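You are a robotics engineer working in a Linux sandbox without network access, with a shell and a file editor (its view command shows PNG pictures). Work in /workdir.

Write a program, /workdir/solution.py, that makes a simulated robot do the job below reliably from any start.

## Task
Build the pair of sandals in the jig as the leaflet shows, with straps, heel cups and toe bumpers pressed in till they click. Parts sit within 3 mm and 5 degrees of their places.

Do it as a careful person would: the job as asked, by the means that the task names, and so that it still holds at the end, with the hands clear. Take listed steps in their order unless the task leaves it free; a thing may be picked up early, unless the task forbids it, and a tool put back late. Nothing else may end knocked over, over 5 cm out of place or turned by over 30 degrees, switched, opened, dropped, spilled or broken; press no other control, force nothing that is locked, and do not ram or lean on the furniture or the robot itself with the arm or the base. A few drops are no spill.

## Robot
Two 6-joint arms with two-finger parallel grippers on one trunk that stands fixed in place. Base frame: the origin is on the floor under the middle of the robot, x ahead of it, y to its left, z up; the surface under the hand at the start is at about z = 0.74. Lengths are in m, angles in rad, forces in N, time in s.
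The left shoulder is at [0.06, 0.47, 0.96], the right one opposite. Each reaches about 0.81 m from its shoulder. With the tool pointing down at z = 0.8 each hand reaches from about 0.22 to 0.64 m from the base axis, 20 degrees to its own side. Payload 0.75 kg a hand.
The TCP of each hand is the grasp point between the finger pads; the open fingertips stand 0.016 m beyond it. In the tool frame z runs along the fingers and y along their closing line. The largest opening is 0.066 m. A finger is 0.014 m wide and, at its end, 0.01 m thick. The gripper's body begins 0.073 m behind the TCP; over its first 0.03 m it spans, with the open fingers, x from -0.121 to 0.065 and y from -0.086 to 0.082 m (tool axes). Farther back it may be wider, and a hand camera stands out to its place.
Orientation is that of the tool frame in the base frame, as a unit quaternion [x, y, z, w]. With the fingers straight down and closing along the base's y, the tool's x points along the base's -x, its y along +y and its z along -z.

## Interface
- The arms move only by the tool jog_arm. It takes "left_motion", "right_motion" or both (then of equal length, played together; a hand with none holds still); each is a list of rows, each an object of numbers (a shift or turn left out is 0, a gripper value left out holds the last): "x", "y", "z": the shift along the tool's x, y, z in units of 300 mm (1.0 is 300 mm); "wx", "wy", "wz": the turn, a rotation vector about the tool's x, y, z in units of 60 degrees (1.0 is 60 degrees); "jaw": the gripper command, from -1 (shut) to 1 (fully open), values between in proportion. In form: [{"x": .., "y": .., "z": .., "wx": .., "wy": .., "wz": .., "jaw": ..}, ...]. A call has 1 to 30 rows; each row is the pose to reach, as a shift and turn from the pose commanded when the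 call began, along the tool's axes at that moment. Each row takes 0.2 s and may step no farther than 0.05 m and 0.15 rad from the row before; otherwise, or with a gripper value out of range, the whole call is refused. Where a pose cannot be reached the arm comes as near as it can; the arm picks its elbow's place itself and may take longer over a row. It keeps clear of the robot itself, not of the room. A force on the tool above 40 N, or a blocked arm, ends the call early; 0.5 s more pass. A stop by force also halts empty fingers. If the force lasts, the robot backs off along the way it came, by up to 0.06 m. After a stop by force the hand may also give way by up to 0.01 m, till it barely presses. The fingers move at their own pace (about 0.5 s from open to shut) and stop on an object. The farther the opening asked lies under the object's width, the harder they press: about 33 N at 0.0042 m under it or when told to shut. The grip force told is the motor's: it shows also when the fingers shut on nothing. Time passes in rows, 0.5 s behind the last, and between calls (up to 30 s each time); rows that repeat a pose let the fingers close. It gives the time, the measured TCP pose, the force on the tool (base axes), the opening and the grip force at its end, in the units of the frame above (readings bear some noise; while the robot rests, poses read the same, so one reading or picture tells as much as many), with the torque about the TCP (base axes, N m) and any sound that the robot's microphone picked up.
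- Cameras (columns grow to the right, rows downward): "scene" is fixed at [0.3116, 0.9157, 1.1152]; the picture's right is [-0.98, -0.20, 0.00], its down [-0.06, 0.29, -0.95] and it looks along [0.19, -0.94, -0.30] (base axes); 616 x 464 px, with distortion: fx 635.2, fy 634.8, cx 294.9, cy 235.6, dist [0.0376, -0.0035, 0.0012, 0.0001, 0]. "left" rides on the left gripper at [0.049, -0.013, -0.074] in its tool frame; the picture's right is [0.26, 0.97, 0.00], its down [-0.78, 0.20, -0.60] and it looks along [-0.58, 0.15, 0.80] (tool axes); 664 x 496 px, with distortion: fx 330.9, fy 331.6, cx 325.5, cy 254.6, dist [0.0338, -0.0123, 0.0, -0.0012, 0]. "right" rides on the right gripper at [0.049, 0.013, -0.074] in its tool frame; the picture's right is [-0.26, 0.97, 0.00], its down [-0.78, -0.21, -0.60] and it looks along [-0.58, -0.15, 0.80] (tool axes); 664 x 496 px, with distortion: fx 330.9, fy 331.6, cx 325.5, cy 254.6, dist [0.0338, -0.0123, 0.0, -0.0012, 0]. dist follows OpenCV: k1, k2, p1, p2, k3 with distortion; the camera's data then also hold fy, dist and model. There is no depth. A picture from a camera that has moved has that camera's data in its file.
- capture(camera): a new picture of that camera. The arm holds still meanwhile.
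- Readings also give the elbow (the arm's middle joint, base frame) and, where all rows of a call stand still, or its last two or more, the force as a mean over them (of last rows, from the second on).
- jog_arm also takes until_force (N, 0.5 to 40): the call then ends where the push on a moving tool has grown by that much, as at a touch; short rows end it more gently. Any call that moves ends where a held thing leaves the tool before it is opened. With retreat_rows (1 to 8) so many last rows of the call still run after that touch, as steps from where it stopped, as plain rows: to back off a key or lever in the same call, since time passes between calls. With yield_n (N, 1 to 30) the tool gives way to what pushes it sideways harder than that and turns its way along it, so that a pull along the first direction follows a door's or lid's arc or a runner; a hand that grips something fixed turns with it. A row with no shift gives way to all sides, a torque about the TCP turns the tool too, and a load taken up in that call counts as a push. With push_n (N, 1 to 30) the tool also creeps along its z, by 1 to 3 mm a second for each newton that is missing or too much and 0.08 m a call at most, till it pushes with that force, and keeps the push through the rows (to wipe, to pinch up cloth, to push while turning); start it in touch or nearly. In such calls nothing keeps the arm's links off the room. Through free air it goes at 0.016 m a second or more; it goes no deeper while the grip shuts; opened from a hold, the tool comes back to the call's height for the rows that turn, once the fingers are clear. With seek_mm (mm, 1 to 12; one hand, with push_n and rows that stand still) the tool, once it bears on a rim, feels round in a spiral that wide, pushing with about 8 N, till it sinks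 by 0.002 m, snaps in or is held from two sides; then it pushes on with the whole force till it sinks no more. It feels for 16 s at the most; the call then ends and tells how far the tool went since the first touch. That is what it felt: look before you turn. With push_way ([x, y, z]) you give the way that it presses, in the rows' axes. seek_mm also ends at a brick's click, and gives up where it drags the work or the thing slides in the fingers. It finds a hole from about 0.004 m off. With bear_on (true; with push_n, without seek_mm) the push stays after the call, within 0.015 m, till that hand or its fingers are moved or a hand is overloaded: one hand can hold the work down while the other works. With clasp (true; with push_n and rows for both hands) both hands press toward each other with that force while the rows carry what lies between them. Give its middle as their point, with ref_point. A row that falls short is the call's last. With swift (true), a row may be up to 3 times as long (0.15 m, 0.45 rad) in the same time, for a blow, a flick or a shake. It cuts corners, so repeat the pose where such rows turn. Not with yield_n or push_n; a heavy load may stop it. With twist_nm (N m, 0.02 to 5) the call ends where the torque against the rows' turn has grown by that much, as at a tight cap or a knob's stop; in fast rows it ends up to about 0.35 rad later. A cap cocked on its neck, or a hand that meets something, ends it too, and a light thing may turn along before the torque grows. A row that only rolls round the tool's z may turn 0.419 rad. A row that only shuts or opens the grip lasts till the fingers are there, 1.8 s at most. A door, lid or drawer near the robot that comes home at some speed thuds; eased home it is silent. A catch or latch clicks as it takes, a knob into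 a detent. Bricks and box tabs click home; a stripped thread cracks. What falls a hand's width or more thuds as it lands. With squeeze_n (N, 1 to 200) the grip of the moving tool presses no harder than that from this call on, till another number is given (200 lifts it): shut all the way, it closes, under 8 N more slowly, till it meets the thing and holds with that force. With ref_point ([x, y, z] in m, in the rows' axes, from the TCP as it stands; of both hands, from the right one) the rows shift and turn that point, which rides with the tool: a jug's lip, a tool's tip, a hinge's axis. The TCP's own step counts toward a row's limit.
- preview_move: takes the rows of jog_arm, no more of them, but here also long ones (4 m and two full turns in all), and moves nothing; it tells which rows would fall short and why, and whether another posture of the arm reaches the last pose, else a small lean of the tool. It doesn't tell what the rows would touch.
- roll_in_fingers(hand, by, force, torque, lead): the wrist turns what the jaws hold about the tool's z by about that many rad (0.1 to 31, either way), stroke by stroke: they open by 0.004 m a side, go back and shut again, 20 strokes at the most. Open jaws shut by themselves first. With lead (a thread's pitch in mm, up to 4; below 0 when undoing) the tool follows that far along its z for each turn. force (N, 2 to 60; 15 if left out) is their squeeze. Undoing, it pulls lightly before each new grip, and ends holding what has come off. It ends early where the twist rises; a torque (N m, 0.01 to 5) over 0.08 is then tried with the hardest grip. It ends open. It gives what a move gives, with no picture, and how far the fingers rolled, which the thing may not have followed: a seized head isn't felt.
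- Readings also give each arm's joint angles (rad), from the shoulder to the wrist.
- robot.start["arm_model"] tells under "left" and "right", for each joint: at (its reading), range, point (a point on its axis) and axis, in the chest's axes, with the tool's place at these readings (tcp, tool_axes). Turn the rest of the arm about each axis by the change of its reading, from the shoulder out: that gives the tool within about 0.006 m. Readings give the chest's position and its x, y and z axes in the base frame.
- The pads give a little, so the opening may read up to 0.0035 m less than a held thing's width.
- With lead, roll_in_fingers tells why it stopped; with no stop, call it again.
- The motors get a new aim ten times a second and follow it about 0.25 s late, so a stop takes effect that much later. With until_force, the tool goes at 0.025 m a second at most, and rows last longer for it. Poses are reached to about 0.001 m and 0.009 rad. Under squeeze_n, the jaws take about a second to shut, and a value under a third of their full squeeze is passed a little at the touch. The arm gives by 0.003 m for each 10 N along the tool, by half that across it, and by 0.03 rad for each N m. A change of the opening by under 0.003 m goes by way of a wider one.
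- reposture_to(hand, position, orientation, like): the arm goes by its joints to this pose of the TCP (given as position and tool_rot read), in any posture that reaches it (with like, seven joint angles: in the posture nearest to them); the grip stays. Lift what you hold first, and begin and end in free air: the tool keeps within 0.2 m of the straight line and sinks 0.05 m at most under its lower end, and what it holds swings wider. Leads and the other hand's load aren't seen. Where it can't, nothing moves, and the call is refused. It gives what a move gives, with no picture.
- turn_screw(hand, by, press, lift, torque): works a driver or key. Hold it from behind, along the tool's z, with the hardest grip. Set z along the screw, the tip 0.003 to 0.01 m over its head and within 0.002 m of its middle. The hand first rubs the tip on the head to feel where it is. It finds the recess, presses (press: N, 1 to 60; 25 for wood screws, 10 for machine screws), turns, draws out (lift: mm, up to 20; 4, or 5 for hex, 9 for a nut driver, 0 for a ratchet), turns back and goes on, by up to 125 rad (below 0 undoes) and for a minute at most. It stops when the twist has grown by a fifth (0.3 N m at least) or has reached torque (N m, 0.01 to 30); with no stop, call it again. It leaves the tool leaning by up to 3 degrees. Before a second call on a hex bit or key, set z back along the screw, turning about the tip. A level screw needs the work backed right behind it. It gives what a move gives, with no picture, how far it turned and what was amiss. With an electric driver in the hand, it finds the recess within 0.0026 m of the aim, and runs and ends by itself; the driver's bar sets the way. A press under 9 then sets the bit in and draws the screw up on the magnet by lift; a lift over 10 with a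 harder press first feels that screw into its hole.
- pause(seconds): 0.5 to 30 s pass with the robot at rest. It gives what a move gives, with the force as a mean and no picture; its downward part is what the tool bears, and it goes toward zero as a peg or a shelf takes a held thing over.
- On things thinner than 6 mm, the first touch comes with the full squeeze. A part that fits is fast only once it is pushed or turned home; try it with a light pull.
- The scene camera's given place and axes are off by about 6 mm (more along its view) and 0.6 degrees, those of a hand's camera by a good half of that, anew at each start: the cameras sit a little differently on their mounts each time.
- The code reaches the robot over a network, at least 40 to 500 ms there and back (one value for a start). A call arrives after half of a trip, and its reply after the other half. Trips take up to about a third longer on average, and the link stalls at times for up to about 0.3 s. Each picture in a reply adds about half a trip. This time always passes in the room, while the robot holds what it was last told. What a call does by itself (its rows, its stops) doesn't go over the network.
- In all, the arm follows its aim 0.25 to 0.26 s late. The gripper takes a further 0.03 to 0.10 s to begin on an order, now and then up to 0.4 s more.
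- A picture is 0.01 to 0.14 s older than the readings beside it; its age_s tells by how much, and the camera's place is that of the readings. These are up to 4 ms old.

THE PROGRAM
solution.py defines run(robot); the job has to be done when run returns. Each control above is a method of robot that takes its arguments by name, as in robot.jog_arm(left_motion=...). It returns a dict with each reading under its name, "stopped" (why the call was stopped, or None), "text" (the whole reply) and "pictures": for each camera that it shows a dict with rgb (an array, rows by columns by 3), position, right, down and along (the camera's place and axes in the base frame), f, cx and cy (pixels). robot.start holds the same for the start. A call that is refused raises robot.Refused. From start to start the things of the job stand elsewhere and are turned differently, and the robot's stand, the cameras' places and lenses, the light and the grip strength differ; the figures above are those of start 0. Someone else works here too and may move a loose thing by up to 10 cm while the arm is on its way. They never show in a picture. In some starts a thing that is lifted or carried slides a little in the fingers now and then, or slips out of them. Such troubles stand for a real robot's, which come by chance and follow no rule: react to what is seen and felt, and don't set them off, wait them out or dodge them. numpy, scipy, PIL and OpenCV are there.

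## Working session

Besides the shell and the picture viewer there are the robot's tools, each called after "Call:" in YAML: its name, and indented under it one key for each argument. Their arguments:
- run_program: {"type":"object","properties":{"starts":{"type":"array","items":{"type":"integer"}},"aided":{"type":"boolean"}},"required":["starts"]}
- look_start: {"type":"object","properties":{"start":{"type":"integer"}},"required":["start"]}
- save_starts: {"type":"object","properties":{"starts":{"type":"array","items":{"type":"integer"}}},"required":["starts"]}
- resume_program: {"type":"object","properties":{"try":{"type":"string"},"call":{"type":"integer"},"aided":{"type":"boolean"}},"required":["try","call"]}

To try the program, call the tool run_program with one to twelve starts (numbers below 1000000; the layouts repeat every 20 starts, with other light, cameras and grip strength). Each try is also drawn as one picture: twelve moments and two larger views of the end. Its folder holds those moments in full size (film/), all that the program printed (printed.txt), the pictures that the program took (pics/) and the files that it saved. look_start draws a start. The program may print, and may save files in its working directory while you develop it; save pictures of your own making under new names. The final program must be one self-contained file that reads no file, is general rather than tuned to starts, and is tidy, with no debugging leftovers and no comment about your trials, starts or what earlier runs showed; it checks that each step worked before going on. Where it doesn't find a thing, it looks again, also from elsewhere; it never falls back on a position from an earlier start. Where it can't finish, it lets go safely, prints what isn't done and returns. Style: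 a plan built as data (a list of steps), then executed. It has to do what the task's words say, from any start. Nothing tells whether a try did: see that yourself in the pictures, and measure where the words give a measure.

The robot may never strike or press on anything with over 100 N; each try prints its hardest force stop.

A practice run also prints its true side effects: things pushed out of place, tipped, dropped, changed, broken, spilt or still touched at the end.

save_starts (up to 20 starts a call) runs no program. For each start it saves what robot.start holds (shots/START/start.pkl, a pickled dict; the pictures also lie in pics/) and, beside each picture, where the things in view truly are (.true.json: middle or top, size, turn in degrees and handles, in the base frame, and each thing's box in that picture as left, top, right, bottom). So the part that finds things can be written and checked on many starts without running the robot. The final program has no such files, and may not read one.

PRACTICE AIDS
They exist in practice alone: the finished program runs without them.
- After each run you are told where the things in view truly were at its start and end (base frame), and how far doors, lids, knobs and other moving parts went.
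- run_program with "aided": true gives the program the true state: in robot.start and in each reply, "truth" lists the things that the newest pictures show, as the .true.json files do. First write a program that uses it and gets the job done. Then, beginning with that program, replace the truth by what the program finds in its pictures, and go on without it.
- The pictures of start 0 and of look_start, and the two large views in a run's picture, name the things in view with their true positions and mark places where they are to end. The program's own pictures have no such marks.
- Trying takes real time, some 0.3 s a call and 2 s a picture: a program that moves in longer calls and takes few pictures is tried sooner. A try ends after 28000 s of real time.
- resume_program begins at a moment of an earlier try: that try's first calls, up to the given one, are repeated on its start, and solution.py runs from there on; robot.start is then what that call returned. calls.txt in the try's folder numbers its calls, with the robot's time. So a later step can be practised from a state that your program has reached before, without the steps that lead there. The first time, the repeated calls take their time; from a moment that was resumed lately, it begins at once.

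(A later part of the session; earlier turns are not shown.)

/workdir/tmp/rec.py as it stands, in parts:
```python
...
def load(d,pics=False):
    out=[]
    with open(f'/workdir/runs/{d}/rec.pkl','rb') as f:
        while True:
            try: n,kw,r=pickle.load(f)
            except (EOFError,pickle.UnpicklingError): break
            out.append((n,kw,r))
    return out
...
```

```bash
cd /workdir; cat tmp/rec.py tmp/cmd.py tmp/exp2.py build.py; ls runs/007_start0 runs/009_start1; cat runs/007_start0/printed.txt | cut -c1-220 | head -150
```

```text
import pickle,cv2,numpy as np
def load(d,pics=False):
    out=[]
    with open(f'/workdir/runs/{d}/rec.pkl','rb') as f:
        while True:
            try: n,kw,r=pickle.load(f)
            except (EOFError,pickle.UnpicklingError): break
            out.append((n,kw,r))
    return out
def shot(r,c=None):
    c=c or list(r['pictures'])[0]
    p=r['pictures'][c]; return dict(p,rgb=cv2.imdecode(p['rgb'],1))
import sys; sys.path[:0]=['/workdir/tmp','/workdir']
import rec,build,numpy as np,pickle,types
S=build.load()
def chain(d,name,C0=None):
    R=rec.load(d)
    class Rb: start=R[0][2]
    h=S.Hand(Rb,name); C=h.command if C0 is None else C0
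    out=[];seg=0
    for i,(n,kw,r) in enumerate(R):
        if n=='jog_arm' and name+'_motion' in kw:
            rows=[C@S.pose(np.array([w['x'],w['y'],w['z']])*.3,S.rot(np.array([w['wx'],w['wy'],w['wz']])*np.pi/3)) for w in kw[name+'_motion']]
            h.read(r); C=rows[-1]
            bad=bool(r['stopped']) or 'out of reach' in r['text']
            out.append(dict(i=i,rows=rows,q=h.angles.copy(),F=np.array(r[name+'_contact_force']),bad=bad,seg=seg,t=r['time'],gap=h.gap))
            if bad: C=h.forward(h.angles)[0]; seg+=1
    return h,out,R[0][2]
if __name__=='__main__':
    D={}
    for s in (0,1,2):
        for name in ('left','right'):
            h,o,st=chain(f'007_start{s}',name); D[s,name]=(o,np.delete(st[name+'_joint angles'],2))
    pickle.dump(D,open('/workdir/tmp/cmd.pkl','wb'))
    print([(j['range'],j['at']) for j in st['arm_model']['left']['joints']] if 'joints' in st['arm_model']['left'] else st['arm_model']['left'])
    np.set_printoptions(suppress=True,precision=0,linewidth=200)
    h,o,st=chain('007_start0','left')
    prev=None
    for c in o[:60]:
        qc=h.solve(c['rows'][-1]); print(c['i'],len(c['rows']),'dcmd',(qc-prev)*1e3 if prev is not None else '','q-c',(c['q']-qc)*1e3,c['F']); prev=qc

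def run(robot):
    H={n:Hand(robot,n) for n in HANDS}
    base={'left':pose([0.40,0.16,0.86],attitude(0,10*DEG)),'right':pose([0.42,-0.20,0.84],attitude(0,10*DEG))}
    rng=np.random.default_rng(1); T=[0]
    def send(tag,C,**o):
        a={}
        for n in C:
            h=H[n]; rows=[]
            for c in C[n]:
                st=inverse(h.command)@c
                rows.append(dict(zip(("x","y","z","wx","wy","wz"),map(float,np.r_[st[:3,3]/.3,rotvec(st[:3,:3])/(60*DEG)]))))
            a[n+'_motion']=rows; h.command=C[n][-1]
        r=robot.jog_arm(**a,**o); show(tag,r,len(rows),list(C))
    def show(tag,r,k=0,names=HANDS):
        s=f"{tag:8s} {r['time']-T[0]-.2*k:4.1f}"; T[0]=r['time']
        for n in names:
            h=H[n]; h.read(r)
            s+=f" | {n[0]} d{np.round(difference(h.forward(h.angles)[0],h.command)[:3]/MM,1)} e{np.round((h.angles-h.solve(h.command))/MM)} F{h.force}"
        print(s,r['stopped'] or '', 'REACH' if 'out of reach' in r['text'] else '')
    def reset():
        for n,h in H.items():
            r=robot.reposture_to(hand=n,position=list(base[n][:3,3]+[0,0,.01]),orientation=list(Rotation.from_matrix(base[n][:3,:3]).as_quat())); h.command=shifted(base[n],UP*.01)
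        show('rep',r)
    for tag,o in (('until',dict(until_force=35)),('swift',dict(swift=True)),('twist',dict(twist_nm=4)),('plain',{}),('again',{})):
        reset()
        for k in range(22):
            for n in H:
                send(tag,{n:[shifted(base[n],rng.normal(size=3)*[1.5,1.5,3]*MM+UP*(.008-k*.0005))]},**o)
import glob,sys,types
sys.path.insert(0,'/workdir')
import params
def source(upto='z',P=None,nd=2):
    return params.fill(''.join(open(f).read() for f in sorted(glob.glob('/workdir/src/*.py')) if f.split('/')[-1][0]<=upto),P or params.P,nd)
def load(upto='z',P=None):
    m=types.ModuleType('S'); src=source(upto,P,6); open('/workdir/tmp/_S.py','w').write(src); exec(compile(src,'/workdir/tmp/_S.py','exec'),m.__dict__); return m
runs/007_start0:
calls.txt
film
film.png
pics
printed.txt
rec.pkl
solution.py

runs/009_start1:
calls.txt
film
film.png
pics
printed.txt
rec.pkl
solution.py
[4 p2 10s] survey left [('left outsole', 0.9437664665575846, array([0.4824, 0.1519])), ('left footbed', 0.9400054666196715, array([0.437 , 0.2606])), ('left shank', 0.9704427375175929, array([0.4523, 0.3809])), ('left he
[8 p4 20s] survey right [('right outsole', 0.8790766598579127, array([ 0.4849, -0.2271])), ('right footbed', 0.9054922185899107, array([ 0.4871, -0.3525])), ('right shank', 0.9104101052227219, array([ 0.4763, -0.4338])),
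[8 p4 20s] grasp left outsole 10.829012395625595 (10, 0, 0) 0.0
[12 p5 30s] reach [ 2.4 -2.4  1.4] [-0.3 -0.5 -0.3]
[13 p5 33s] reach [-1.   0.2 -3.1] [ 0.2  0.2 -0. ]
[14 p5 35s] reach [ 0.8 -0.3 -2. ] [-0.2 -0.1  0. ]
[15 p5 37s] gap 0.0542 0.052000000000000005
[16 p6 37s] held [ 0.7  0.  -2.3 -0.2 -0.   0.1]
[21 p8 44s] hover [-0.1  2.4 10.1  0.6 -0.  -0. ] 0.9241295195150886 [('rack', 0.8), ('jig', 0.83), ('left outsole', 0.92), ('left heel cup', 0.97), ('left toe bumper', 0.97)]
[23 p9 48s] hover [ 0.2  0.3 14.   0.2  0.2  0.3] 0.9202271109904898 [('rack', 0.8), ('jig', 0.9), ('left outsole', 0.92), ('left heel cup', 0.97), ('left toe bumper', 0.91)]
[24 p9 51s] sink 2 0 [ 1.7 -1.9  6.8 -0.5 -0.4  0.1] [ 0.4 -0.8 -0.3] None []
[25 p10 51s] blocked [ 1.9 -2.   6.5 -0.5 -0.5  0.1]
[27 p11 55s] hover [-1.2  2.1  8.3  0.4  0.3  0.2] 0.9155315042399486 [('rack', 0.75), ('jig', 0.9), ('left outsole', 0.92), ('left heel cup', 0.97), ('left toe bumper', 0.97)]
[29 p12 58s] hover [ 0.8 -1.1 14.1 -0.  -0.  -0.1] 0.9248332158755362 [('rack', 0.78), ('jig', 0.9), ('left outsole', 0.92), ('left heel cup', 0.97), ('left toe bumper', 0.91)]
[31 p13 62s] hover [-1.5  0.5 10.6  0.2  0.3 -0.1] 0.9235430423146299 [('rack', 0.77), ('jig', 0.87), ('left outsole', 0.92), ('left heel cup', 0.97), ('left toe bumper', 0.92)]
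[33 p14 66s] hover [-0.1  0.4 13.8  0.  -0.1 -0.1] 0.9229655359350001 [('rack', 0.81), ('jig', 0.88), ('left outsole', 0.92), ('left heel cup', 0.97), ('left toe bumper', 0.92)]
[34 p14 70s] sink 2 0 [ 3.1 -2.6 10.7 -0.7 -0.7 -0.2] [ 1.  -2.4 -0.3] None []
[35 p15 70s] blocked [ 3.  -2.   9.6 -0.7 -0.6 -0.1]
[37 p16 73s] hover [-0.2  1.8 13.9  0.3  0.3  0.2] 0.9230152312171112 [('rack', 0.81), ('jig', 0.86), ('left outsole', 0.92), ('left heel cup', 0.98), ('left toe bumper', 0.92)]
[39 p17 76s] hover [ 1.4 -1.2 15.2 -0.3 -0.3  0. ] 0.9217737601686269 [('rack', 0.81), ('jig', 0.89), ('left outsole', 0.92), ('left heel cup', 0.97), ('left toe bumper', 0.91)]
[41 p18 80s] hover [-0.4 -0.1 15.1  0.1  0.1 -0.1] 0.9090199682447533 [('rack', 0.81), ('jig', 0.87), ('left outsole', 0.91), ('left heel cup', 0.97), ('left toe bumper', 0.91)]
[42 p18 84s] sink 2 0 [ 1.7 -2.7 10.9 -0.6 -0.5 -0.2] [ 1.1 -1.2 -0.6] None []
[43 p19 84s] blocked [ 1.7 -2.8 11.2 -0.6 -0.5 -0.2]
[45 p20 87s] hover [-0.2 -1.1 14.6 -0.1 -0.   0.1] 0.9243636340272529 [('rack', 0.81), ('jig', 0.91), ('left outsole', 0.92), ('left heel cup', 0.96), ('left toe bumper', 0.92)]
[47 p21 91s] hover [-0.9 -0.5 16.2 -0.1  0.1 -0.1] 0.9230515717487368 [('rack', 0.81), ('jig', 0.88), ('left outsole', 0.92), ('left heel cup', 0.98), ('left toe bumper', 0.92)]
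[49 p22 94s] hover [ 1.2 -0.5 14.8 -0.  -0.3 -0.2] 0.9205151151653779 [('rack', 0.8), ('jig', 0.86), ('left outsole', 0.92), ('left heel cup', 0.96), ('left toe bumper', 0.91)]
[51 p23 98s] hover [ 0.1  0.  15.5 -0.1  0.   0.2] 0.9222503746508814 [('rack', 0.79), ('jig', 0.91), ('left outsole', 0.92), ('left heel cup', 0.97), ('left toe bumper', 0.91)]
[52 p23 102s] sink 2 0 [-0.8  1.   4.7 -0.1  0.  -0.1] [-2.5  3.2 -0.7] None []
[53 p24 102s] blocked [-0.2  0.9  5.3 -0.1 -0.1 -0.1]
[54 p24 105s] sink 0 3 [ 0.5 -0.2  2.2 -0.2 -0.1 -0.2] [ 1.8 -2.   0.4] None []
[55 p25 105s] in [ 0.3 -0.   1.7 -0.2 -0.1 -0.2]
[58 p26 109s] placed left outsole [ 0.2 -0.1 -0.6 -0.  -0.2 -0.1] 0.9007139269875365
[60 p26 113s] grasp right outsole 11.425607685445797 (10, 0, 0) 0.0
[64 p27 122s] reach [ 0.1 -0.5  0.6] [-0.  -0.  -0.2]
[65 p27 124s] gap 0.054 0.052000000000000005
[66 p28 124s] held [ 0.7  0.   0.6  0.1 -0.2 -0.3]
[71 p30 131s] hover [ 1.4 -3.6 12.2 -0.5  0.1 -0.1] 0.8947634314672978 [('rack', 0.81), ('jig', 0.88), ('right toe bumper', 0.98), ('right outsole', 0.89), ('right heel cup', 0.93)]
[73 p31 134s] hover [-0.4 -1.1 10.3 -0.5  0.3 -0.1] 0.8850561468268061 [('rack', 0.8), ('jig', 0.9), ('right toe bumper', 0.97), ('right outsole', 0.89), ('right heel cup', 0.91)]
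[75 p32 138s] hover [ 0.6 -0.6 10.2 -0.2  0.   0.4] 0.8835395402515408 [('rack', 0.81), ('jig', 0.9), ('right toe bumper', 0.96), ('right outsole', 0.88), ('right heel cup', 0.91)]
[76 p32 142s] sink 2 0 [ 0.3  1.5  4.7  0.3 -0.2  0. ] [-0.7  0.  -0.6] None []
[77 p33 142s] blocked [ 0.3  1.7  5.   0.3 -0.1  0. ]
[79 p34 145s] hover [ 0.3  0.5 13.5  0.1 -0.1 -0.1] 0.88908349930176 [('rack', 0.79), ('jig', 0.9), ('right toe bumper', 0.97), ('right outsole', 0.89), ('right heel cup', 0.94)]
[80 p34 149s] sink 2 0 [ 0.7  2.3  8.5  0.8 -0.4  0.1] [-0.1  1.   0. ] None []
[81 p35 149s] blocked [ 0.6  2.3  8.4  0.7 -0.4  0.2]
[83 p36 152s] hover [-3.2 -0.5 10.3 -0.1  0.5 -0.1] 0.8755921393698746 [('rack', 0.82), ('jig', 0.91), ('right toe bumper', 0.98), ('right outsole', 0.88), ('right heel cup', 0.92)]
[85 p37 156s] hover [ 0.5 -1.9 14.6 -0.2 -0.1 -0.3] 0.8956972706271922 [('rack', 0.8), ('jig', 0.88), ('right toe bumper', 0.96), ('right outsole', 0.9), ('right heel cup', 0.92)]
[87 p38 160s] hover [ 1.2  1.3 16.4  0.3 -0.2  0.1] 0.891406827611427 [('rack', 0.79), ('jig', 0.9), ('right toe bumper', 0.98), ('right outsole', 0.89), ('right heel cup', 0.95)]
[89 p39 163s] hover [ 0.8  1.7 16.4  0.3 -0.1  0.3] 0.8890668862187199 [('rack', 0.8), ('jig', 0.9), ('right toe bumper', 0.97), ('right outsole', 0.89), ('right heel cup', 0.95)]
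[90 p39 167s] sink 2 0 [ 0.4  0.5  5.6  0.1 -0.  -0. ] [-1.1 -1.7  0.1] None []
[91 p40 167s] blocked [ 0.6  0.1  5.9  0.1 -0.1 -0. ]
[93 p41 171s] hover [-2.  -0.5 11.  -0.4  0.5  0.1] 0.8883211150585583 [('rack', 0.82), ('jig', 0.92), ('right toe bumper', 0.97), ('right outsole', 0.89), ('right heel cup', 0.92)]
[95 p42 174s] hover [ 0.9  1.5 12.8  0.2 -0.1  0. ] 0.8937600445797911 [('rack', 0.81), ('jig', 0.9), ('right toe bumper', 0.97), ('right outsole', 0.89), ('right heel cup', 0.93)]
[97 p43 178s] hover [-0.9  0.  12.7  0.  -0.1  0.1] 0.8857196127915807 [('rack', 0.81), ('jig', 0.9), ('right toe bumper', 0.97), ('right outsole', 0.89), ('right heel cup', 0.94)]
[99 p44 181s] hover [ 1.6  1.2 15.7  0.2 -0.2 -0.1] 0.8905242704614524 [('rack', 0.8), ('jig', 0.91), ('right toe bumper', 0.98), ('right outsole', 0.89), ('right heel cup', 0.95)]
[100 p44 185s] sink 2 0 [ 0.9  0.4  8.   0.3 -0.3 -0.1] [-1.  -0.7 -0.3] None []
[101 p45 185s] blocked [ 1.   0.6  8.4  0.3 -0.3 -0.1]
[102 p45 188s] sink 0 3 [-1.1 -0.3  1.5  0.1 -0.1 -0.1] [-0.4 -0.8 -0.9] None []
[103 p46 188s] in [-0.9 -0.8  1.7  0.  -0.1 -0.2]
[106 p47 191s] placed right outsole [-0.9 -0.7 -0.4 -0.1 -0.1 -0.2] 0.8818613193936093
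[106 p47 191s] grasp right shank 10.28424405953672 (10, 0, 0) 0.0
[110 p48 202s] reach [0.1 1.8 2.5] [0.3 0.3 0.3]
[111 p48 205s] reach [ 1.9 -0.7  1.9] [-0.   0.1 -0.2]
[112 p48 208s] reach [ 1.1 -0.3  1.7] [ 0.   0.2 -0.2]
[113 p48 209s] gap 0.0088 0.01
[114 p49 209s] held [ 0.7 -0.3  1.9 -0.1  0.2  0.6]
[119 p51 217s] hover [ 0.7 -3.6 14.6 -0.7 -0.1  0.1] 0.5156335662278803 [('rack', 0.78), ('jig', 0.91), ('right toe bumper', 0.97), ('right outsole', 0.81), ('right shank', 0.52)]
[121 p52 221s] hover [-3.6  0.6 13.3  0.8  3.6 -0.8] 0.7180543375356014 [('rack', 0.85), ('jig', 0.86), ('right toe bumper', 0.92), ('right outsole', 0.79), ('right heel cup', 0.97), ('right shank', 0.72)]
[123 p53 224s] hover [ 2.4  1.8 10.7 -0.3 -0.7  0.4] 0.6468839365314786 [('rack', 0.88), ('jig', 0.8), ('right outsole', 0.85), ('right heel cup', 0.92), ('right shank', 0.65)]
[125 p54 227s] hover [-1.9  0.8 11.3 -0.2  0.4  0.1] 0.8139695357626938 [('rack', 0.81), ('jig', 0.82), ('right toe bumper', 0.95), ('right outsole', 0.82), ('right heel cup', 0.93), ('right shank', 0.81)]
[126 p54 231s] sink 3 0 [ 1.2  2.8 10.4  0.4 -0.5 -0.2] [-1.5 -0.9  4.6] None []
[127 p55 231s] blocked [ 2.   1.9 10.9  0.  -0.3 -0. ]
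[129 p56 234s] hover [-0.3  0.4 11.4 -0.1  1.3 -0.5] 0.7698680788349839 [('rack', 0.87), ('jig', 0.82), ('right toe bumper', 0.87), ('right outsole', 0.81), ('right heel cup', 0.9), ('right shank', 0.77)]
[130 p56 238s] sink 3 0 [ 2.1  1.9 11.4  0.5 -0.7 -0.4] [ 0.8 -1.2  2.5] None []
[131 p57 238s] blocked [ 2.   1.3 10.7  0.4 -0.6 -0.4]
[133 p58 241s] hover [-0.7  0.  13.1  0.4  0.5 -0.3] 0.5326962945105796 [('rack', 0.84), ('jig', 0.81), ('right toe bumper', 0.95), ('right outsole', 0.83), ('right heel cup', 0.93), ('right shank', 0.53)]
[134 p58 244s] sink 3 0 [ 2.2  1.1  9.6  0.4 -0.6 -0.1] [-0.6 -2.7  1.7] None []
[135 p59 244s] blocked [ 2.6  1.4 10.   0.3 -0.8  0. ]
[137 p60 248s] hover [-1.1  0.6 11.9  0.3  0.4 -0.6] 0.7701743573154364 [('rack', 0.84), ('jig', 0.81), ('right toe bumper', 0.95), ('right outsole', 0.83), ('right heel cup', 0.91), ('right shank', 0.77)]
[139 p61 251s] hover [ 1.8  0.2 13.3  0.1 -0.1  0.2] 0.5356199384694489 [('rack', 0.85), ('jig', 0.8), ('right toe bumper', 0.9), ('right outsole', 0.84), ('right heel cup', 0.85), ('right shank', 0.54)]
[141 p62 255s] hover [-0.2  0.3 13.4  0.   0.2  0. ] 0.5723271718933041 [('rack', 0.87), ('jig', 0.81), ('right toe bumper', 0.9), ('right outsole', 0.83), ('right heel cup', 0.91), ('right shank', 0.57)]
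[142 p62 258s] sink 3 0 [ 2.3  1.7 10.1  0.5 -0.5 -0.2] [0.1 0.4 1.3] None []
[143 p63 258s] blocked [ 2.9  1.6 10.1  0.3 -0.7 -0. ]
[144 p63 261s] sink 0 3 [ 3.5  1.8  9.6  0.5 -0.7  0.2] [-2.4 -1.9  8.1] None []
[145 p64 261s] in [ 3.4  1.7  9.6  0.3 -1.2  0.3]
[148 p65 266s] placed right shank [ 1.3 -0.7  2.3 -3.2 -0.5  0.3] 0.7942475432805437
[149 p65 269s] grasp left shank 10.378084908056886 (10, 0, 0) 0.0
[153 p66 277s] reach [ 2.4 -0.9  3.7] [-0.4 -0.7  0.4]
[154 p66 280s] reach [-0.2  0.7 -0.3] [ 0.2  0.1 -0.1]
[155 p66 281s] gap 0.0089 0.01
[156 p67 281s] held [-0.5 -0.   0.   0.  -0.4 -0. ]
[161 p69 289s] hover [1.1 2.5 9.8 0.8 0.2 0.1] 0.6945577321891269 [('rack', 0.83), ('jig', 0.88), ('left shank', 0.69), ('left outsole', 0.84), ('left heel cup', 0.92), ('left toe bumper', 0.97)]
[163 p70 293s] hover [-1.2 -1.2 10.3  0.4 -0.8 -0.2] 0.6539256126296659 [('rack', 0.7), ('jig', 0.84), ('left shank', 0.65), ('left outsole', 0.84), ('left heel cup', 0.98)]
[165 p71 296s] hover [-2.1 -0.5 12.5  0.4 -0.1 -0.2] 0.724074479928564 [('rack', 0.68), ('jig', 0.84), ('left shank', 0.72), ('left outsole', 0.81), ('left heel cup', 0.94), ('left toe bumper', 0.83)]
[167 p72 300s] hover [-1.2  0.2 10.5  0.5 -0.2 -0.2] 0.7115335376799954 [('rack', 0.68), ('jig', 0.86), ('left shank', 0.71), ('left outsole', 0.83), ('left heel cup', 0.98), ('left toe bumper', 0.85)]
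[168 p72 303s] sink 3 0 [-0.2 -2.2  7.9 -0.6 -0.3 -0.1] [ 0.2 -0.5  0.3] None []
[169 p73 303s] blocked [ 0.1 -1.   7.1  0.5 -5.7 -0.9]
[171 p74 306s] hover [ 1.9  1.2 17.2  1.   3.8  0.6] 0.7363188061188829 [('rack', 0.57), ('jig', 0.94), ('left shank', 0.74), ('left outsole', 0.85), ('left heel cup', 0.97), ('left toe bumper', 0.91)]
[173 p75 310s] hover [ 0.8  2.1 10.5  0.8  1.1  0.5] 0.7530492085258229 [('rack', 0.57), ('jig', 0.91), ('left shank', 0.75), ('left outsole', 0.85), ('left heel cup', 0.98), ('left toe bumper', 0.93)]
[175 p76 313s] hover [-0.9  1.  11.9  0.5  0.9  0.5] 0.7448171523915752 [('rack', 0.6), ('jig', 0.88), ('left shank', 0.74), ('left outsole', 0.84), ('left heel cup', 0.98), ('left toe bumper', 0.86)]
[177 p77 317s] hover [-2.4 -1.7 11.3 -0.4  0.1 -0.6] 0.7421323390295155 [('rack', 0.6), ('jig', 0.79), ('left shank', 0.74), ('left outsole', 0.83), ('left heel cup', 0.98)]
[178 p77 320s] sink 3 0 [ 0.3 -2.9 10.2 -0.7 -0.5 -0.2] [-0.2 -0.2  0.6] None []
[179 p78 320s] blocked [ 0.6 -2.8 11.1 -0.9 -0.2 -0.4]
[181 p79 324s] hover [ 0.6  0.3 13.5  0.2 -0.2  0.2] 0.7265180526861997 [('rack', 0.58), ('jig', 0.88), ('left shank', 0.73), ('left outsole', 0.84), ('left heel cup', 0.98), ('left toe bumper', 0.92)]
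[182 p79 327s] sink 3 0 [ 1.5 -1.8 11.2 -0.4 -0.5  0.1] [-5.9  6.5  1.5] None []
[183 p80 327s] blocked [ 1.1 -1.7 10.5 -0.2 -0.6  0.3]
[185 p81 331s] hover [-0.8 -1.8 13.2  0.   0.2 -0.2] 0.7243774224071692 [('rack', 0.57), ('jig', 0.85), ('left shank', 0.72), ('left outsole', 0.86), ('left heel cup', 0.98)]
[187 p82 334s] hover [-0.5 -1.3 11.  -0.3  0.2 -0.3] 0.7501255526792163 [('rack', 0.58), ('jig', 0.83), ('left shank', 0.75), ('left outsole', 0.81), ('left heel cup', 0.98)]
[189 p83 338s] hover [-0.8  2.2 10.4  0.4  0.1  0.1] 0.741972157584103 [('rack', 0.53), ('jig', 0.87), ('left shank', 0.74), ('left outsole', 0.85), ('left heel cup', 0.96), ('left toe bumper', 0.86)]
[191 p84 341s] hover [ 0.9 -0.3 13.  -0.  -0.3  0.1] 0.7401577797252832 [('rack', 0.56), ('jig', 0.84), ('left shank', 0.74), ('left outsole', 0.84), ('left heel cup', 0.97), ('left toe bumper', 0.83)]
[192 p84 344s] sink 3 0 [ 1.3 -3.2 11.5 -0.7 -0.4 -0.2] [-0.5 -0.2  1.5] None []
[193 p85 344s] blocked [ 1.6 -3.  12.  -1.  -0.1 -0.4]
[194 p85 348s] sink 0 3 [ 2.   0.7  1.9 -0.1 -0.2  0.1] [ 3.1 -3.9  3.7] None []
[195 p86 348s] in [ 1.8  0.4  1.8 -0.  -0.4  0.2]
[198 p87 352s] placed left shank [ 0.9 -0.8  1.8 -5.4  1.2 -0.2] 0.8346844054452955
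[198 p87 352s] grasp left heel cushion 10.018126385811748 (10, 180, 165) 0.0
[203 p88 364s] reach [ 0.9 -2.8  3.7] [-0.2 -0.8  0.1]
[204 p88 366s] reach [-1.5 -0.2 -0.6] [ 0.1  0.2 -0.1]
[205 p88 369s] reach [-1.3 -0.4 -2.2] [-0.2  0.2 -0.1]
[206 p88 370s] gap 0.0205 0.022
[207 p89 370s] held [-0.6  0.1 -1.7 -0.1  0.1 -0.2]
[212 p91 379s] hover [ 0.6  2.2 11.8  0.5 -0.2  0.2] 0.9667734260077021 [('jig', 0.75), ('left shank', 0.62), ('left outsole', 0.8), ('left heel cushion', 0.97)]
[214 p92 382s] hover [-0.2 -0.6 13.9  0.1 -0.2  0.2] 0.8999674402533461 [('jig', 0.75), ('left shank', 0.64), ('left outsole', 0.8), ('left heel cushion', 0.9)]
[215 p92 386s] sink 3 0 [ 0.1 -2.7  7.5 -0.5 -0.2 -0.3] [-0.8 -0.3  2.4] None []
[216 p93 386s] blocked [ 0.9 -2.3  8.1 -0.5 -0.2 -0.3]
[218 p94 389s] hover [-1.1  1.4  7.7  0.4  0.1 -0.2] 0.9159662175282965 [('jig', 0.75), ('left shank', 0.67), ('left outsole', 0.76), ('left heel cushion', 0.92)]
[220 p95 392s] hover [-0.2 -0.8 11.1  0.1  0.1 -0.2] 0.9027651097547273 [('jig', 0.75), ('left shank', 0.64), ('left outsole', 0.78), ('left heel cushion', 0.9)]
[221 p95 396s] sink 3 0 [ 0.9 -2.3  7.9 -0.5 -0.4 -0.2] [ 1.1 -2.5  3.5] None []
[222 p96 396s] blocked [ 1.  -2.3  8.2 -0.5 -0.4 -0.2]
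[224 p97 399s] hover [-1.2  0.6  8.5  0.1  0.1 -0.1] 0.9655728775425425 [('jig', 0.75), ('left shank', 0.6), ('left outsole', 0.73), ('left heel cushion', 0.97)]
[226 p98 402s] hover [-0.4  0.1 11.2  0.2  0.1 -0.1] 0.8963196275941392 [('jig', 0.75), ('left shank', 0.63), ('left outsole', 0.78), ('left heel cushion', 0.9)]
[227 p98 406s] sink 3 0 [ 0.6 -2.2 10.1 -0.5 -0.3 -0.2] [ 1.3 -1.9  0.2] None []
[228 p99 406s] blocked [ 0.9 -2.1 10.1 -0.6 -0.4 -0.2]
[230 p100 409s] hover [-0.2  1.3 10.8  0.1 -0.1  0.1] 0.9494473502133457 [('jig', 0.74), ('left shank', 0.66), ('left outsole', 0.78), ('left heel cushion', 0.95)]
[232 p101 413s] hover [-1.5  2.1 12.   0.3  0.1  0.2] 0.9329663241324062 [('jig', 0.73), ('left shank', 0.61), ('left outsole', 0.75), ('left heel cushion', 0.93)]
[234 p102 416s] hover [ 1.6 -0.7 15.9 -0.3 -0.4  0.1] 0.9259080910080455 [('jig', 0.77), ('left shank', 0.62), ('left outsole', 0.76), ('left heel cushion', 0.93)]
[236 p103 419s] hover [ 0.7 -0.8 14.6 -0.3 -0.2 -0.2] 0.9225194461454913 [('jig', 0.76), ('left shank', 0.62), ('left outsole', 0.77), ('left heel cushion', 0.92)]
[237 p103 423s] sink 3 0 [ 1.3 -2.8  8.5 -0.7 -0.3 -0.1] [ 1.4 -2.2  1.1] None []
[238 p104 423s] blocked [ 1.4 -2.2  8.4 -0.7 -0.4 -0.1]
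[239 p104 426s] sink 0 3 [ 0.4 -0.6  6.4 -0.4 -0.1 -0.1] [ 1.2 -0.7  4.4] None []
[240 p105 426s] in [ 0.4 -0.7  6.6 -0.4 -0.1 -0.1]
[243 p106 430s] placed left heel cushion [ 0.3 -0.6  1.1 -0.6 -0.2 -0.1] 0.8845552819264864
[243 p106 430s] grasp left ball cushion 21.332444380519163 (19, 0, 0) 0.0
[247 p107 440s] reach [1.2 0.2 0.7] [ 0.1 -0.4 -0. ]
[248 p107 442s] gap 0.0209 0.022
[249 p108 442s] held [ 0.6 -0.1  0.2  0.3 -0.5  0.1]
[254 p110 450s] hover [ 0.3  1.6  9.1  0.8  0.1 -0.1] 0.9370481481430972 [('rack', 0.9), ('jig', 0.8), ('left shank', 0.87), ('left ball cushion', 0.94), ('right outsole', 0.94), ('left outsole', 0.79), ('left heel cup',
[256 p111 454s] hover [-0.1  0.6  7.6  0.1  0.3 -0.2] 0.9469594233186587 [('rack', 0.88), ('jig', 0.77), ('left shank', 0.87), ('left ball cushion', 0.95), ('left outsole', 0.79), ('left heel cup', 0.96)]
[257 p111 457s] sink 3 0 [0.6 0.8 6.  0.  0.1 0.2] [-2.1  2.4  0.8] None []
[258 p112 457s] blocked [ 1.  -0.1  7.6 -0.   0.2  0.1]
[260 p113 461s] hover [-0.1  1.8  7.4  0.3  0.5 -0.1] 0.9235514989032941 [('rack', 0.87), ('jig', 0.8), ('left shank', 0.87), ('left ball cushion', 0.92), ('left outsole', 0.81), ('left heel cup', 0.97), ('left toe bumpe
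```

View /workdir/start0/pics/000_scene.png

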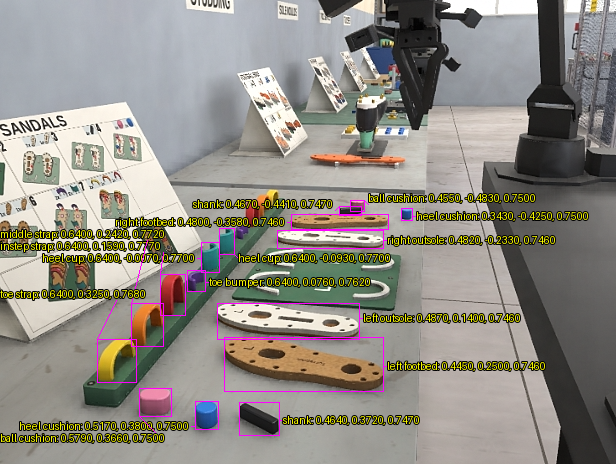

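```bash
cd /workdir; export OMP_NUM_THREADS=1; cat > tmp/t4.py <<'E'
import sys; sys.path[:0]=['/workdir/tmp','/workdir']
import rec,numpy as np
for s in (0,1,2):
    R=rec.load(f'007_start{s}')
    print('start',s,len(R))
    for i,(n,kw,r) in enumerate(R):
        if r.get('stopped') or r.get('heard'):
            h=[k for k in kw if k.endswith('motion')]
            h=h[0].split('_')[0] if h else 'left'
            print(i,n,h,len(kw.get(h+'_motion',[])),r.get('heard'),r.get('stopped'),r.get(h+'_position'),r.get(h+'_finger_gap'),r.get(h+'_contact_force'))
print(R[5][2]['text'] if R[5][0]=='jog_arm' else R[6][2]['text'])
print(R[0][2].keys())
E
python tmp/t4.py; for s in 0 1 2; do grep -E "grasp|gap|placed" runs/007_start$s/printed.txt | cut -c1-150; done | tail -130
```

```text
start 0 951
485 jog_arm right 8 None stopped in row 3 (right hand): the held thing left the tool; the commanded pose is now the measured one [0.6076, -0.0272, 0.8213] 0.0 [-4.1, -5.1, 1.3]
550 jog_arm right 8 snap None [0.3763, -0.1235, 0.7931] 0.0458 [1.4, 2.8, 2.1]
708 jog_arm left 11 snap None [0.5047, -0.0003, 0.793] 0.059 [-0.4, -0.7, 5.9]
712 jog_arm left 2 pop None [0.5045, -0.001, 0.7937] 0.059 [-0.4, -0.4, 0.6]
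737 jog_arm left 14 snap None [0.4776, 0.0033, 0.7941] 0.0591 [5.4, -5.9, 0.9]
738 jog_arm left 10 pop None [0.4772, 0.0033, 0.7923] 0.059 [2.1, -3.1, 6.4]
942 jog_arm right 10 snap None [0.4521, -0.1161, 0.7985] 0.0468 [3.9, 4.2, 7.4]
start 1 892
459 jog_arm right 1 None stopped in row 1 (right hand): the held thing left the tool; the commanded pose is now the measured one [0.6212, -0.0127, 0.8379] 0.0 [-5.3, -5.9, 2.3]
555 jog_arm right 11 snap None [0.5447, -0.102, 0.7888] 0.043 [-3.2, -2.4, 20.0]
559 jog_arm right 3 pop None [0.5423, -0.1022, 0.7923] 0.0601 [-6.5, -5.8, 1.2]
start 2 155
time: 11.3
left_position: [0.4235, 0.3162, 1.0012]
left_tool_rot: [0.002, 1.0, 0.01, 0.016]
left_contact_force: [-4.4, 2.2, -2.3]
left_torque: [-0.07, -0.01, 0.07]
left_finger_gap: 0.0662
left_finger_force: 0.2
left_joint angles: [0.417, 0.117, 0.0, 1.618, -0.03, 1.384, 0.419]
left_elbow: [0.1453, 0.4322, 1.251]
right_position: [0.3225, -0.1425, 1.0476]
right_tool_rot: [-0.002, 1.0, -0.008, -0.008]
right_contact_force: [-0.5, -0.1, 0.6]
right_torque: [0.0, -0.01, -0.04]
right_finger_gap: 0.0659
right_finger_force: 0.0
right_joint angles: [0.892, 0.222, 0.0, 1.326, 0.003, 1.614, 0.887]
right_elbow: [0.1394, -0.3732, 1.239]
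left joints allow a turn about the tool's z of: [3.316, -2.618]
chest position: [-0.0002, 0.0008, 0.9603]
chest axes: [[1.0, 0.0, 0.0], [0.0, 1.0, 0.0], [0.0, 0.0, 1.0]]
dict_keys(['stopped', 'text', 'time', 'left_position', 'left_tool_rot', 'left_contact_force', 'left_torque', 'left_finger_gap', 'left_finger_force', 'left_joint angles', 'left_elbow', 'right_position', 'right_tool_rot', 'right_contact_force', 'right_torque', 'right_finger_gap', 'right_finger_force', 'right_joint angles', 'right_elbow', 'chest position', 'chest axes', 'truth', 'pictures', 'arm_model'])
[8 p4 20s] grasp left outsole 10.829012395625595 (10, 0, 0) 0.0
[15 p5 37s] gap 0.0542 0.052000000000000005
[58 p26 109s] placed left outsole [ 0.2 -0.1 -0.6 -0.  -0.2 -0.1] 0.9007139269875365
[60 p26 113s] grasp right outsole 11.425607685445797 (10, 0, 0) 0.0
[65 p27 124s] gap 0.054 0.052000000000000005
[106 p47 191s] placed right outsole [-0.9 -0.7 -0.4 -0.1 -0.1 -0.2] 0.8818613193936093
[106 p47 191s] grasp right shank 10.28424405953672 (10, 0, 0) 0.0
[113 p48 209s] gap 0.0088 0.01
[148 p65 266s] placed right shank [ 1.3 -0.7  2.3 -3.2 -0.5  0.3] 0.7942475432805437
[149 p65 269s] grasp left shank 10.378084908056886 (10, 0, 0) 0.0
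[155 p66 281s] gap 0.0089 0.01
[198 p87 352s] placed left shank [ 0.9 -0.8  1.8 -5.4  1.2 -0.2] 0.8346844054452955
[198 p87 352s] grasp left heel cushion 10.018126385811748 (10, 180, 165) 0.0
[206 p88 370s] gap 0.0205 0.022
[243 p106 430s] placed left heel cushion [ 0.3 -0.6  1.1 -0.6 -0.2 -0.1] 0.8845552819264864
[243 p106 430s] grasp left ball cushion 21.332444380519163 (19, 0, 0) 0.0
[248 p107 442s] gap 0.0209 0.022
[287 p126 507s] placed left ball cushion [ 0.8  0.1  1.  -0.1  0.7 -0.5] 0.8073983954080207
[288 p126 510s] grasp right heel cushion 10.018273101386834 (10, 0, 15) 0.0
[294 p127 524s] gap 0.0205 0.022
[331 p145 583s] placed right heel cushion [ 0.3 -0.7  0.2 -0.3  0.1 -0.4] 0.8555530001820503
[331 p145 583s] grasp right ball cushion 10.790055897512518 (10, 0, 0) 0.0
[337 p146 597s] gap 0.0207 0.022
[372 p163 656s] placed right ball cushion [-1.1  1.   7.4  8.7 -5.   1.2] 0.6102032843687654
[372 p163 656s] grasp right footbed 10.153256920739961 (10, 0, 0) 0.0
[380 p164 674s] gap 0.0 0.052000000000000005
[425 p186 747s] placed right footbed [-1.  -0.   2.1 -0.  -0.1 -0.2] 0.0
[426 p186 750s] grasp left footbed 10.26804720231796 (10, 0, 0) 0.0
[432 p187 763s] gap 0.0535 0.052000000000000005
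[473 p207 835s] placed left footbed [ 0.  -0.3 -0.2  0.  -0.1  0.1] 0.8398017090499547
[474 p207 838s] grasp left heel cup 75.13319558452088 (58, 12, 0) 0.0
[481 p208 850s] gap 0.0433 0.047
[524 p226 932s] placed left heel cup [ -0.8  -6.2 -13.2  -1.4   0.8   0.3] 0.006336740544976186
[524 p226 932s] grasp right heel cup 40.91173491449803 (40, 0, 0) 0.0
[532 p227 951s] gap 0.0458 0.047
[558 p236 998s] placed right heel cup [-0.3 -0.4 -1.  -0.  -0.2  0. ] 0.9388771366173496
[558 p236 998s] grasp right toe bumper 19.942307352230614 (19, 0, 0) 0.0
[566 p237 1015s] gap 0.0429 0.044
[605 p253 1086s] placed right toe bumper [ 1.2 -1.2  5.2 -1.1 -1.  14.9] 0.8227668653821019
[607 p253 1090s] grasp left toe bumper 81.30658727547703 (40, 0, 0) 0.0
[614 p254 1106s] gap 0.043 0.044
[663 p275 1197s] placed left toe bumper [ 5.2 -4.3 19.1 -0.2  0.1 -0.4] 0.7451267576437915
[663 p275 1197s] grasp left toe strap 66.31754751869879 (25, 0, 0) 0.0
[671 p276 1216s] gap 0.0589 0.06
[716 p295 1301s] placed left toe strap [-0.1 -0.5  2.2 -0.4  1.5 -1.1] 0.8241048218086883
[716 p295 1301s] grasp left middle strap 14.329541303168385 (13, 0, 0) 0.0
[724 p296 1319s] gap 0.0594 0.06
[746 p303 1361s] placed left middle strap [ 0.3 -0.2  2.2 -0.1 -0.2 -0.2] 0.7660218957094875
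[746 p303 1361s] grasp left instep strap 23.29910471654768 (22, 0, 0) 0.0
[754 p304 1379s] gap 0.0473 0.048
[793 p320 1452s] placed left instep strap [ 4.6 -7.9 21.9 -1.1 -1.6 -0.7] 0.06913384467048521
[795 p320 1456s] grasp right toe strap 10.945015671848717 (10, 0, 0) 0.0
[802 p321 1472s] gap 0.0594 0.06
[841 p337 1544s] placed right toe strap [ 1.6  1.8  6.3  0.4 -0.5  0. ] 0.004302899966485032
[841 p337 1544s] grasp right middle strap 10.983155053785184 (10, 0, 0) 0.0
[849 p338 1561s] gap 0.0596 0.06
[896 p358 1654s] placed right middle strap [ 3.3  1.2  5.3 -0.2  1.7  0.8] 0.7109157115254513
[896 p358 1654s] grasp right instep strap 10.963554613766087 (10, 0, 0) 0.0
[902 p359 1666s] gap 0.0468 0.048
[949 p379 1756s] placed right instep strap [ 0.2 -1.2 -1.1 -0.6 -0.9 -0.2] 0.8377250019144857
[8 p4 19s] grasp left outsole 11.287804640562882 (10, 0, 0) 0.0
[15 p5 36s] gap 0.0536 0.052000000000000005
[58 p26 107s] placed left outsole [-0.3 -0.3 -0.4 -0.  -0.1 -0.2] 0.9086041989107672
[59 p26 110s] grasp right outsole 10.936813667426126 (10, 0, 0) 0.0
[66 p27 125s] gap 0.0538 0.052000000000000005
[105 p46 190s] placed right outsole [ 0.   0.2 -0.3 -0.  -0.  -0. ] 0.9153404016796372
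[105 p46 190s] grasp right shank 10.142294139958915 (10, 0, 0) 0.0
[112 p47 207s] gap 0.0086 0.01
[143 p62 256s] placed right shank [-0.   1.   5.5  2.3 -0.6  0. ] 0.6136798328320763
[144 p62 259s] grasp left shank 10.001499933350658 (10, 0, 0) 0.0
[150 p63 272s] gap 0.0089 0.01
[191 p83 338s] placed left shank [ 1.   0.2  1.1  0.1  0.8 -0.8] 0.9024329981434159
[191 p83 338s] grasp left heel cushion 10.022031506760733 (10, 180, 165) 0.0
[198 p84 358s] gap 0.0205 0.022
[233 p101 415s] placed left heel cushion [ 0.1  1.8  2.7 -2.8 -1.5 -0.1] 0.5190520652111197
[233 p101 415s] grasp left ball cushion 27.59544678558259 (22, 0, 0) 0.0
[240 p102 433s] gap 0.021 0.022
[273 p118 489s] placed left ball cushion [-0.5  0.6  1.4  0.4  0.6  0.4] 0.890113973101676
[274 p118 492s] grasp right heel cushion 10.010903130070123 (10, 0, 15) 0.0
[280 p119 507s] gap 0.02 0.022
[313 p135 560s] placed right heel cushion [ 0.5 -2.9  0.7  1.8 -1.   0.3] 0.5846407455444352
[313 p135 560s] grasp right ball cushion 10.770197570834497 (10, 0, 0) 0.0
[318 p136 573s] gap 0.021 0.022
[359 p156 643s] placed right ball cushion [ 1.2  0.5  0.8 -0.4 -0.2 -0.2] 0.8632401224282135
[359 p156 643s] grasp right footbed 10.177407344362862 (10, 0, 0) 0.0
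[366 p157 660s] gap 0.0536 0.052000000000000005
[401 p174 721s] placed right footbed [ 0.7  0.4  8.2 -3.1  4.3 -0.1] 0.9117780513885442
[403 p174 726s] grasp left footbed 12.276564423359215 (10, 0, 0) 0.0
[410 p175 741s] gap 0.0529 0.052000000000000005
[447 p193 804s] placed left footbed [-0.5 -0.8  8.7 16.8 -1.9 -0.6] 0.9539195713393892
[449 p193 809s] grasp left heel cup 74.34041981333439 (58, 12, 0) 0.0
[456 p194 821s] gap 0.0436 0.047
[474 p199 855s] placed left heel cup [ -3.  -12.6 -26.5  -2.9   1.7  -0.3] 0.0
[474 p199 855s] grasp right heel cup 41.11756948537096 (40, 0, 0) 0.0
[482 p200 873s] gap 0.0458 0.047
[531 p221 961s] placed right heel cup [-2.4 -0.5 -5.5 -2.4 -2.8  1. ] 0.7120151659818431
[531 p221 961s] grasp right toe bumper 20.152537159412145 (19, 0, 0) 0.0
[539 p222 978s] gap 0.0427 0.044
[561 p229 1018s] placed right toe bumper [-0.9 -0.4  0.9  0.5 -2.4 -0.5] 0.9337488180140537
[563 p229 1023s] grasp left toe bumper 99.12869367552929 (58, 0, 0) 0.0
[568 p230 1034s] gap 0.043 0.044
[600 p242 1077s] placed left toe bumper [-17.1   5.1 -15.7  -0.6  -0.4  -2. ] 0.0
[600 p242 1077s] grasp left toe strap 127.11785820858158 (46, 0, 0) 0.0
[608 p243 1095s] gap 0.0595 0.06
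[652 p261 1176s] placed left toe strap [ 1.7  6.4 -5.7 -7.8 -0.4 -0.9] 0.48279288720379965
[652 p261 1176s] grasp left middle strap 78.11782705259021 (37, 0, 0) 0.0
[660 p262 1194s] gap 0.0596 0.06
[713 p285 1293s] placed left middle strap [-0.8  6.9  6.7  0.3 -0.5  0.3] 0.0055502949747531895
[713 p285 1293s] grasp left instep strap 29.084242889019624 (28, 0, 0) 0.0
[721 p286 1310s] gap 0.0471 0.048
[764 p304 1388s] placed left instep strap [-1.1 -1.  16.5 -4.8 -8.4 -4. ] 0.01629302797489573
[766 p304 1392s] grasp right toe strap 11.126023156208083 (10, 0, 0) 0.0
[773 p305 1408s] gap 0.0595 0.06
[812 p321 1479s] placed right toe strap [ 0.6  0.4  0.2  0.5 -1.9  0.5] 0.803720798384561
[812 p321 1479s] grasp right middle strap 11.160202221704957 (10, 0, 0) 0.0
[818 p322 1491s] gap 0.0591 0.06
[863 p341 1576s] placed right middle strap [ 0.4  0.2  0.2  1.8 -1.2  0. ] 0.7813584368406354
[863 p341 1576s] grasp right instep strap 11.13197447081177 (10, 0, 0) 0.0
[869 p342 1588s] gap 0.0467 0.048
[889 p348 1626s] placed right instep strap [ 0.5  0.1 -1.1 -0.2 -2.4  0. ] 0.7281188626087741
[14 p7 27s] grasp left outsole 10.634869814940442 (10, 0, 0) 0.0
[20 p8 40s] gap 0.0536 0.052000000000000005
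[63 p29 107s] placed left outsole [ 0.1  0.  -0.7  0.1 -0.1 -0. ] 0.8996232149404376
[64 p29 110s] grasp right outsole 11.53537803261711 (10, 0, 0) 0.0
[71 p30 125s] gap 0.0538 0.052000000000000005
[104 p46 176s] placed right outsole [-0.  -0.  -0.5 -0.  -0.1  0.1] 0.9201157121390666
[104 p46 176s] grasp right shank 12.240025971135012 (10, 0, 0) 0.0
[111 p47 192s] gap 0.0092 0.01
[150 p66 252s] placed right shank [ 1.4 -1.1  0.9 -5.3  0.6  0.7] 0.9252270974035126
[151 p66 255s] grasp left shank 15.673711103131682 (10, 0, 0) 0.0
```

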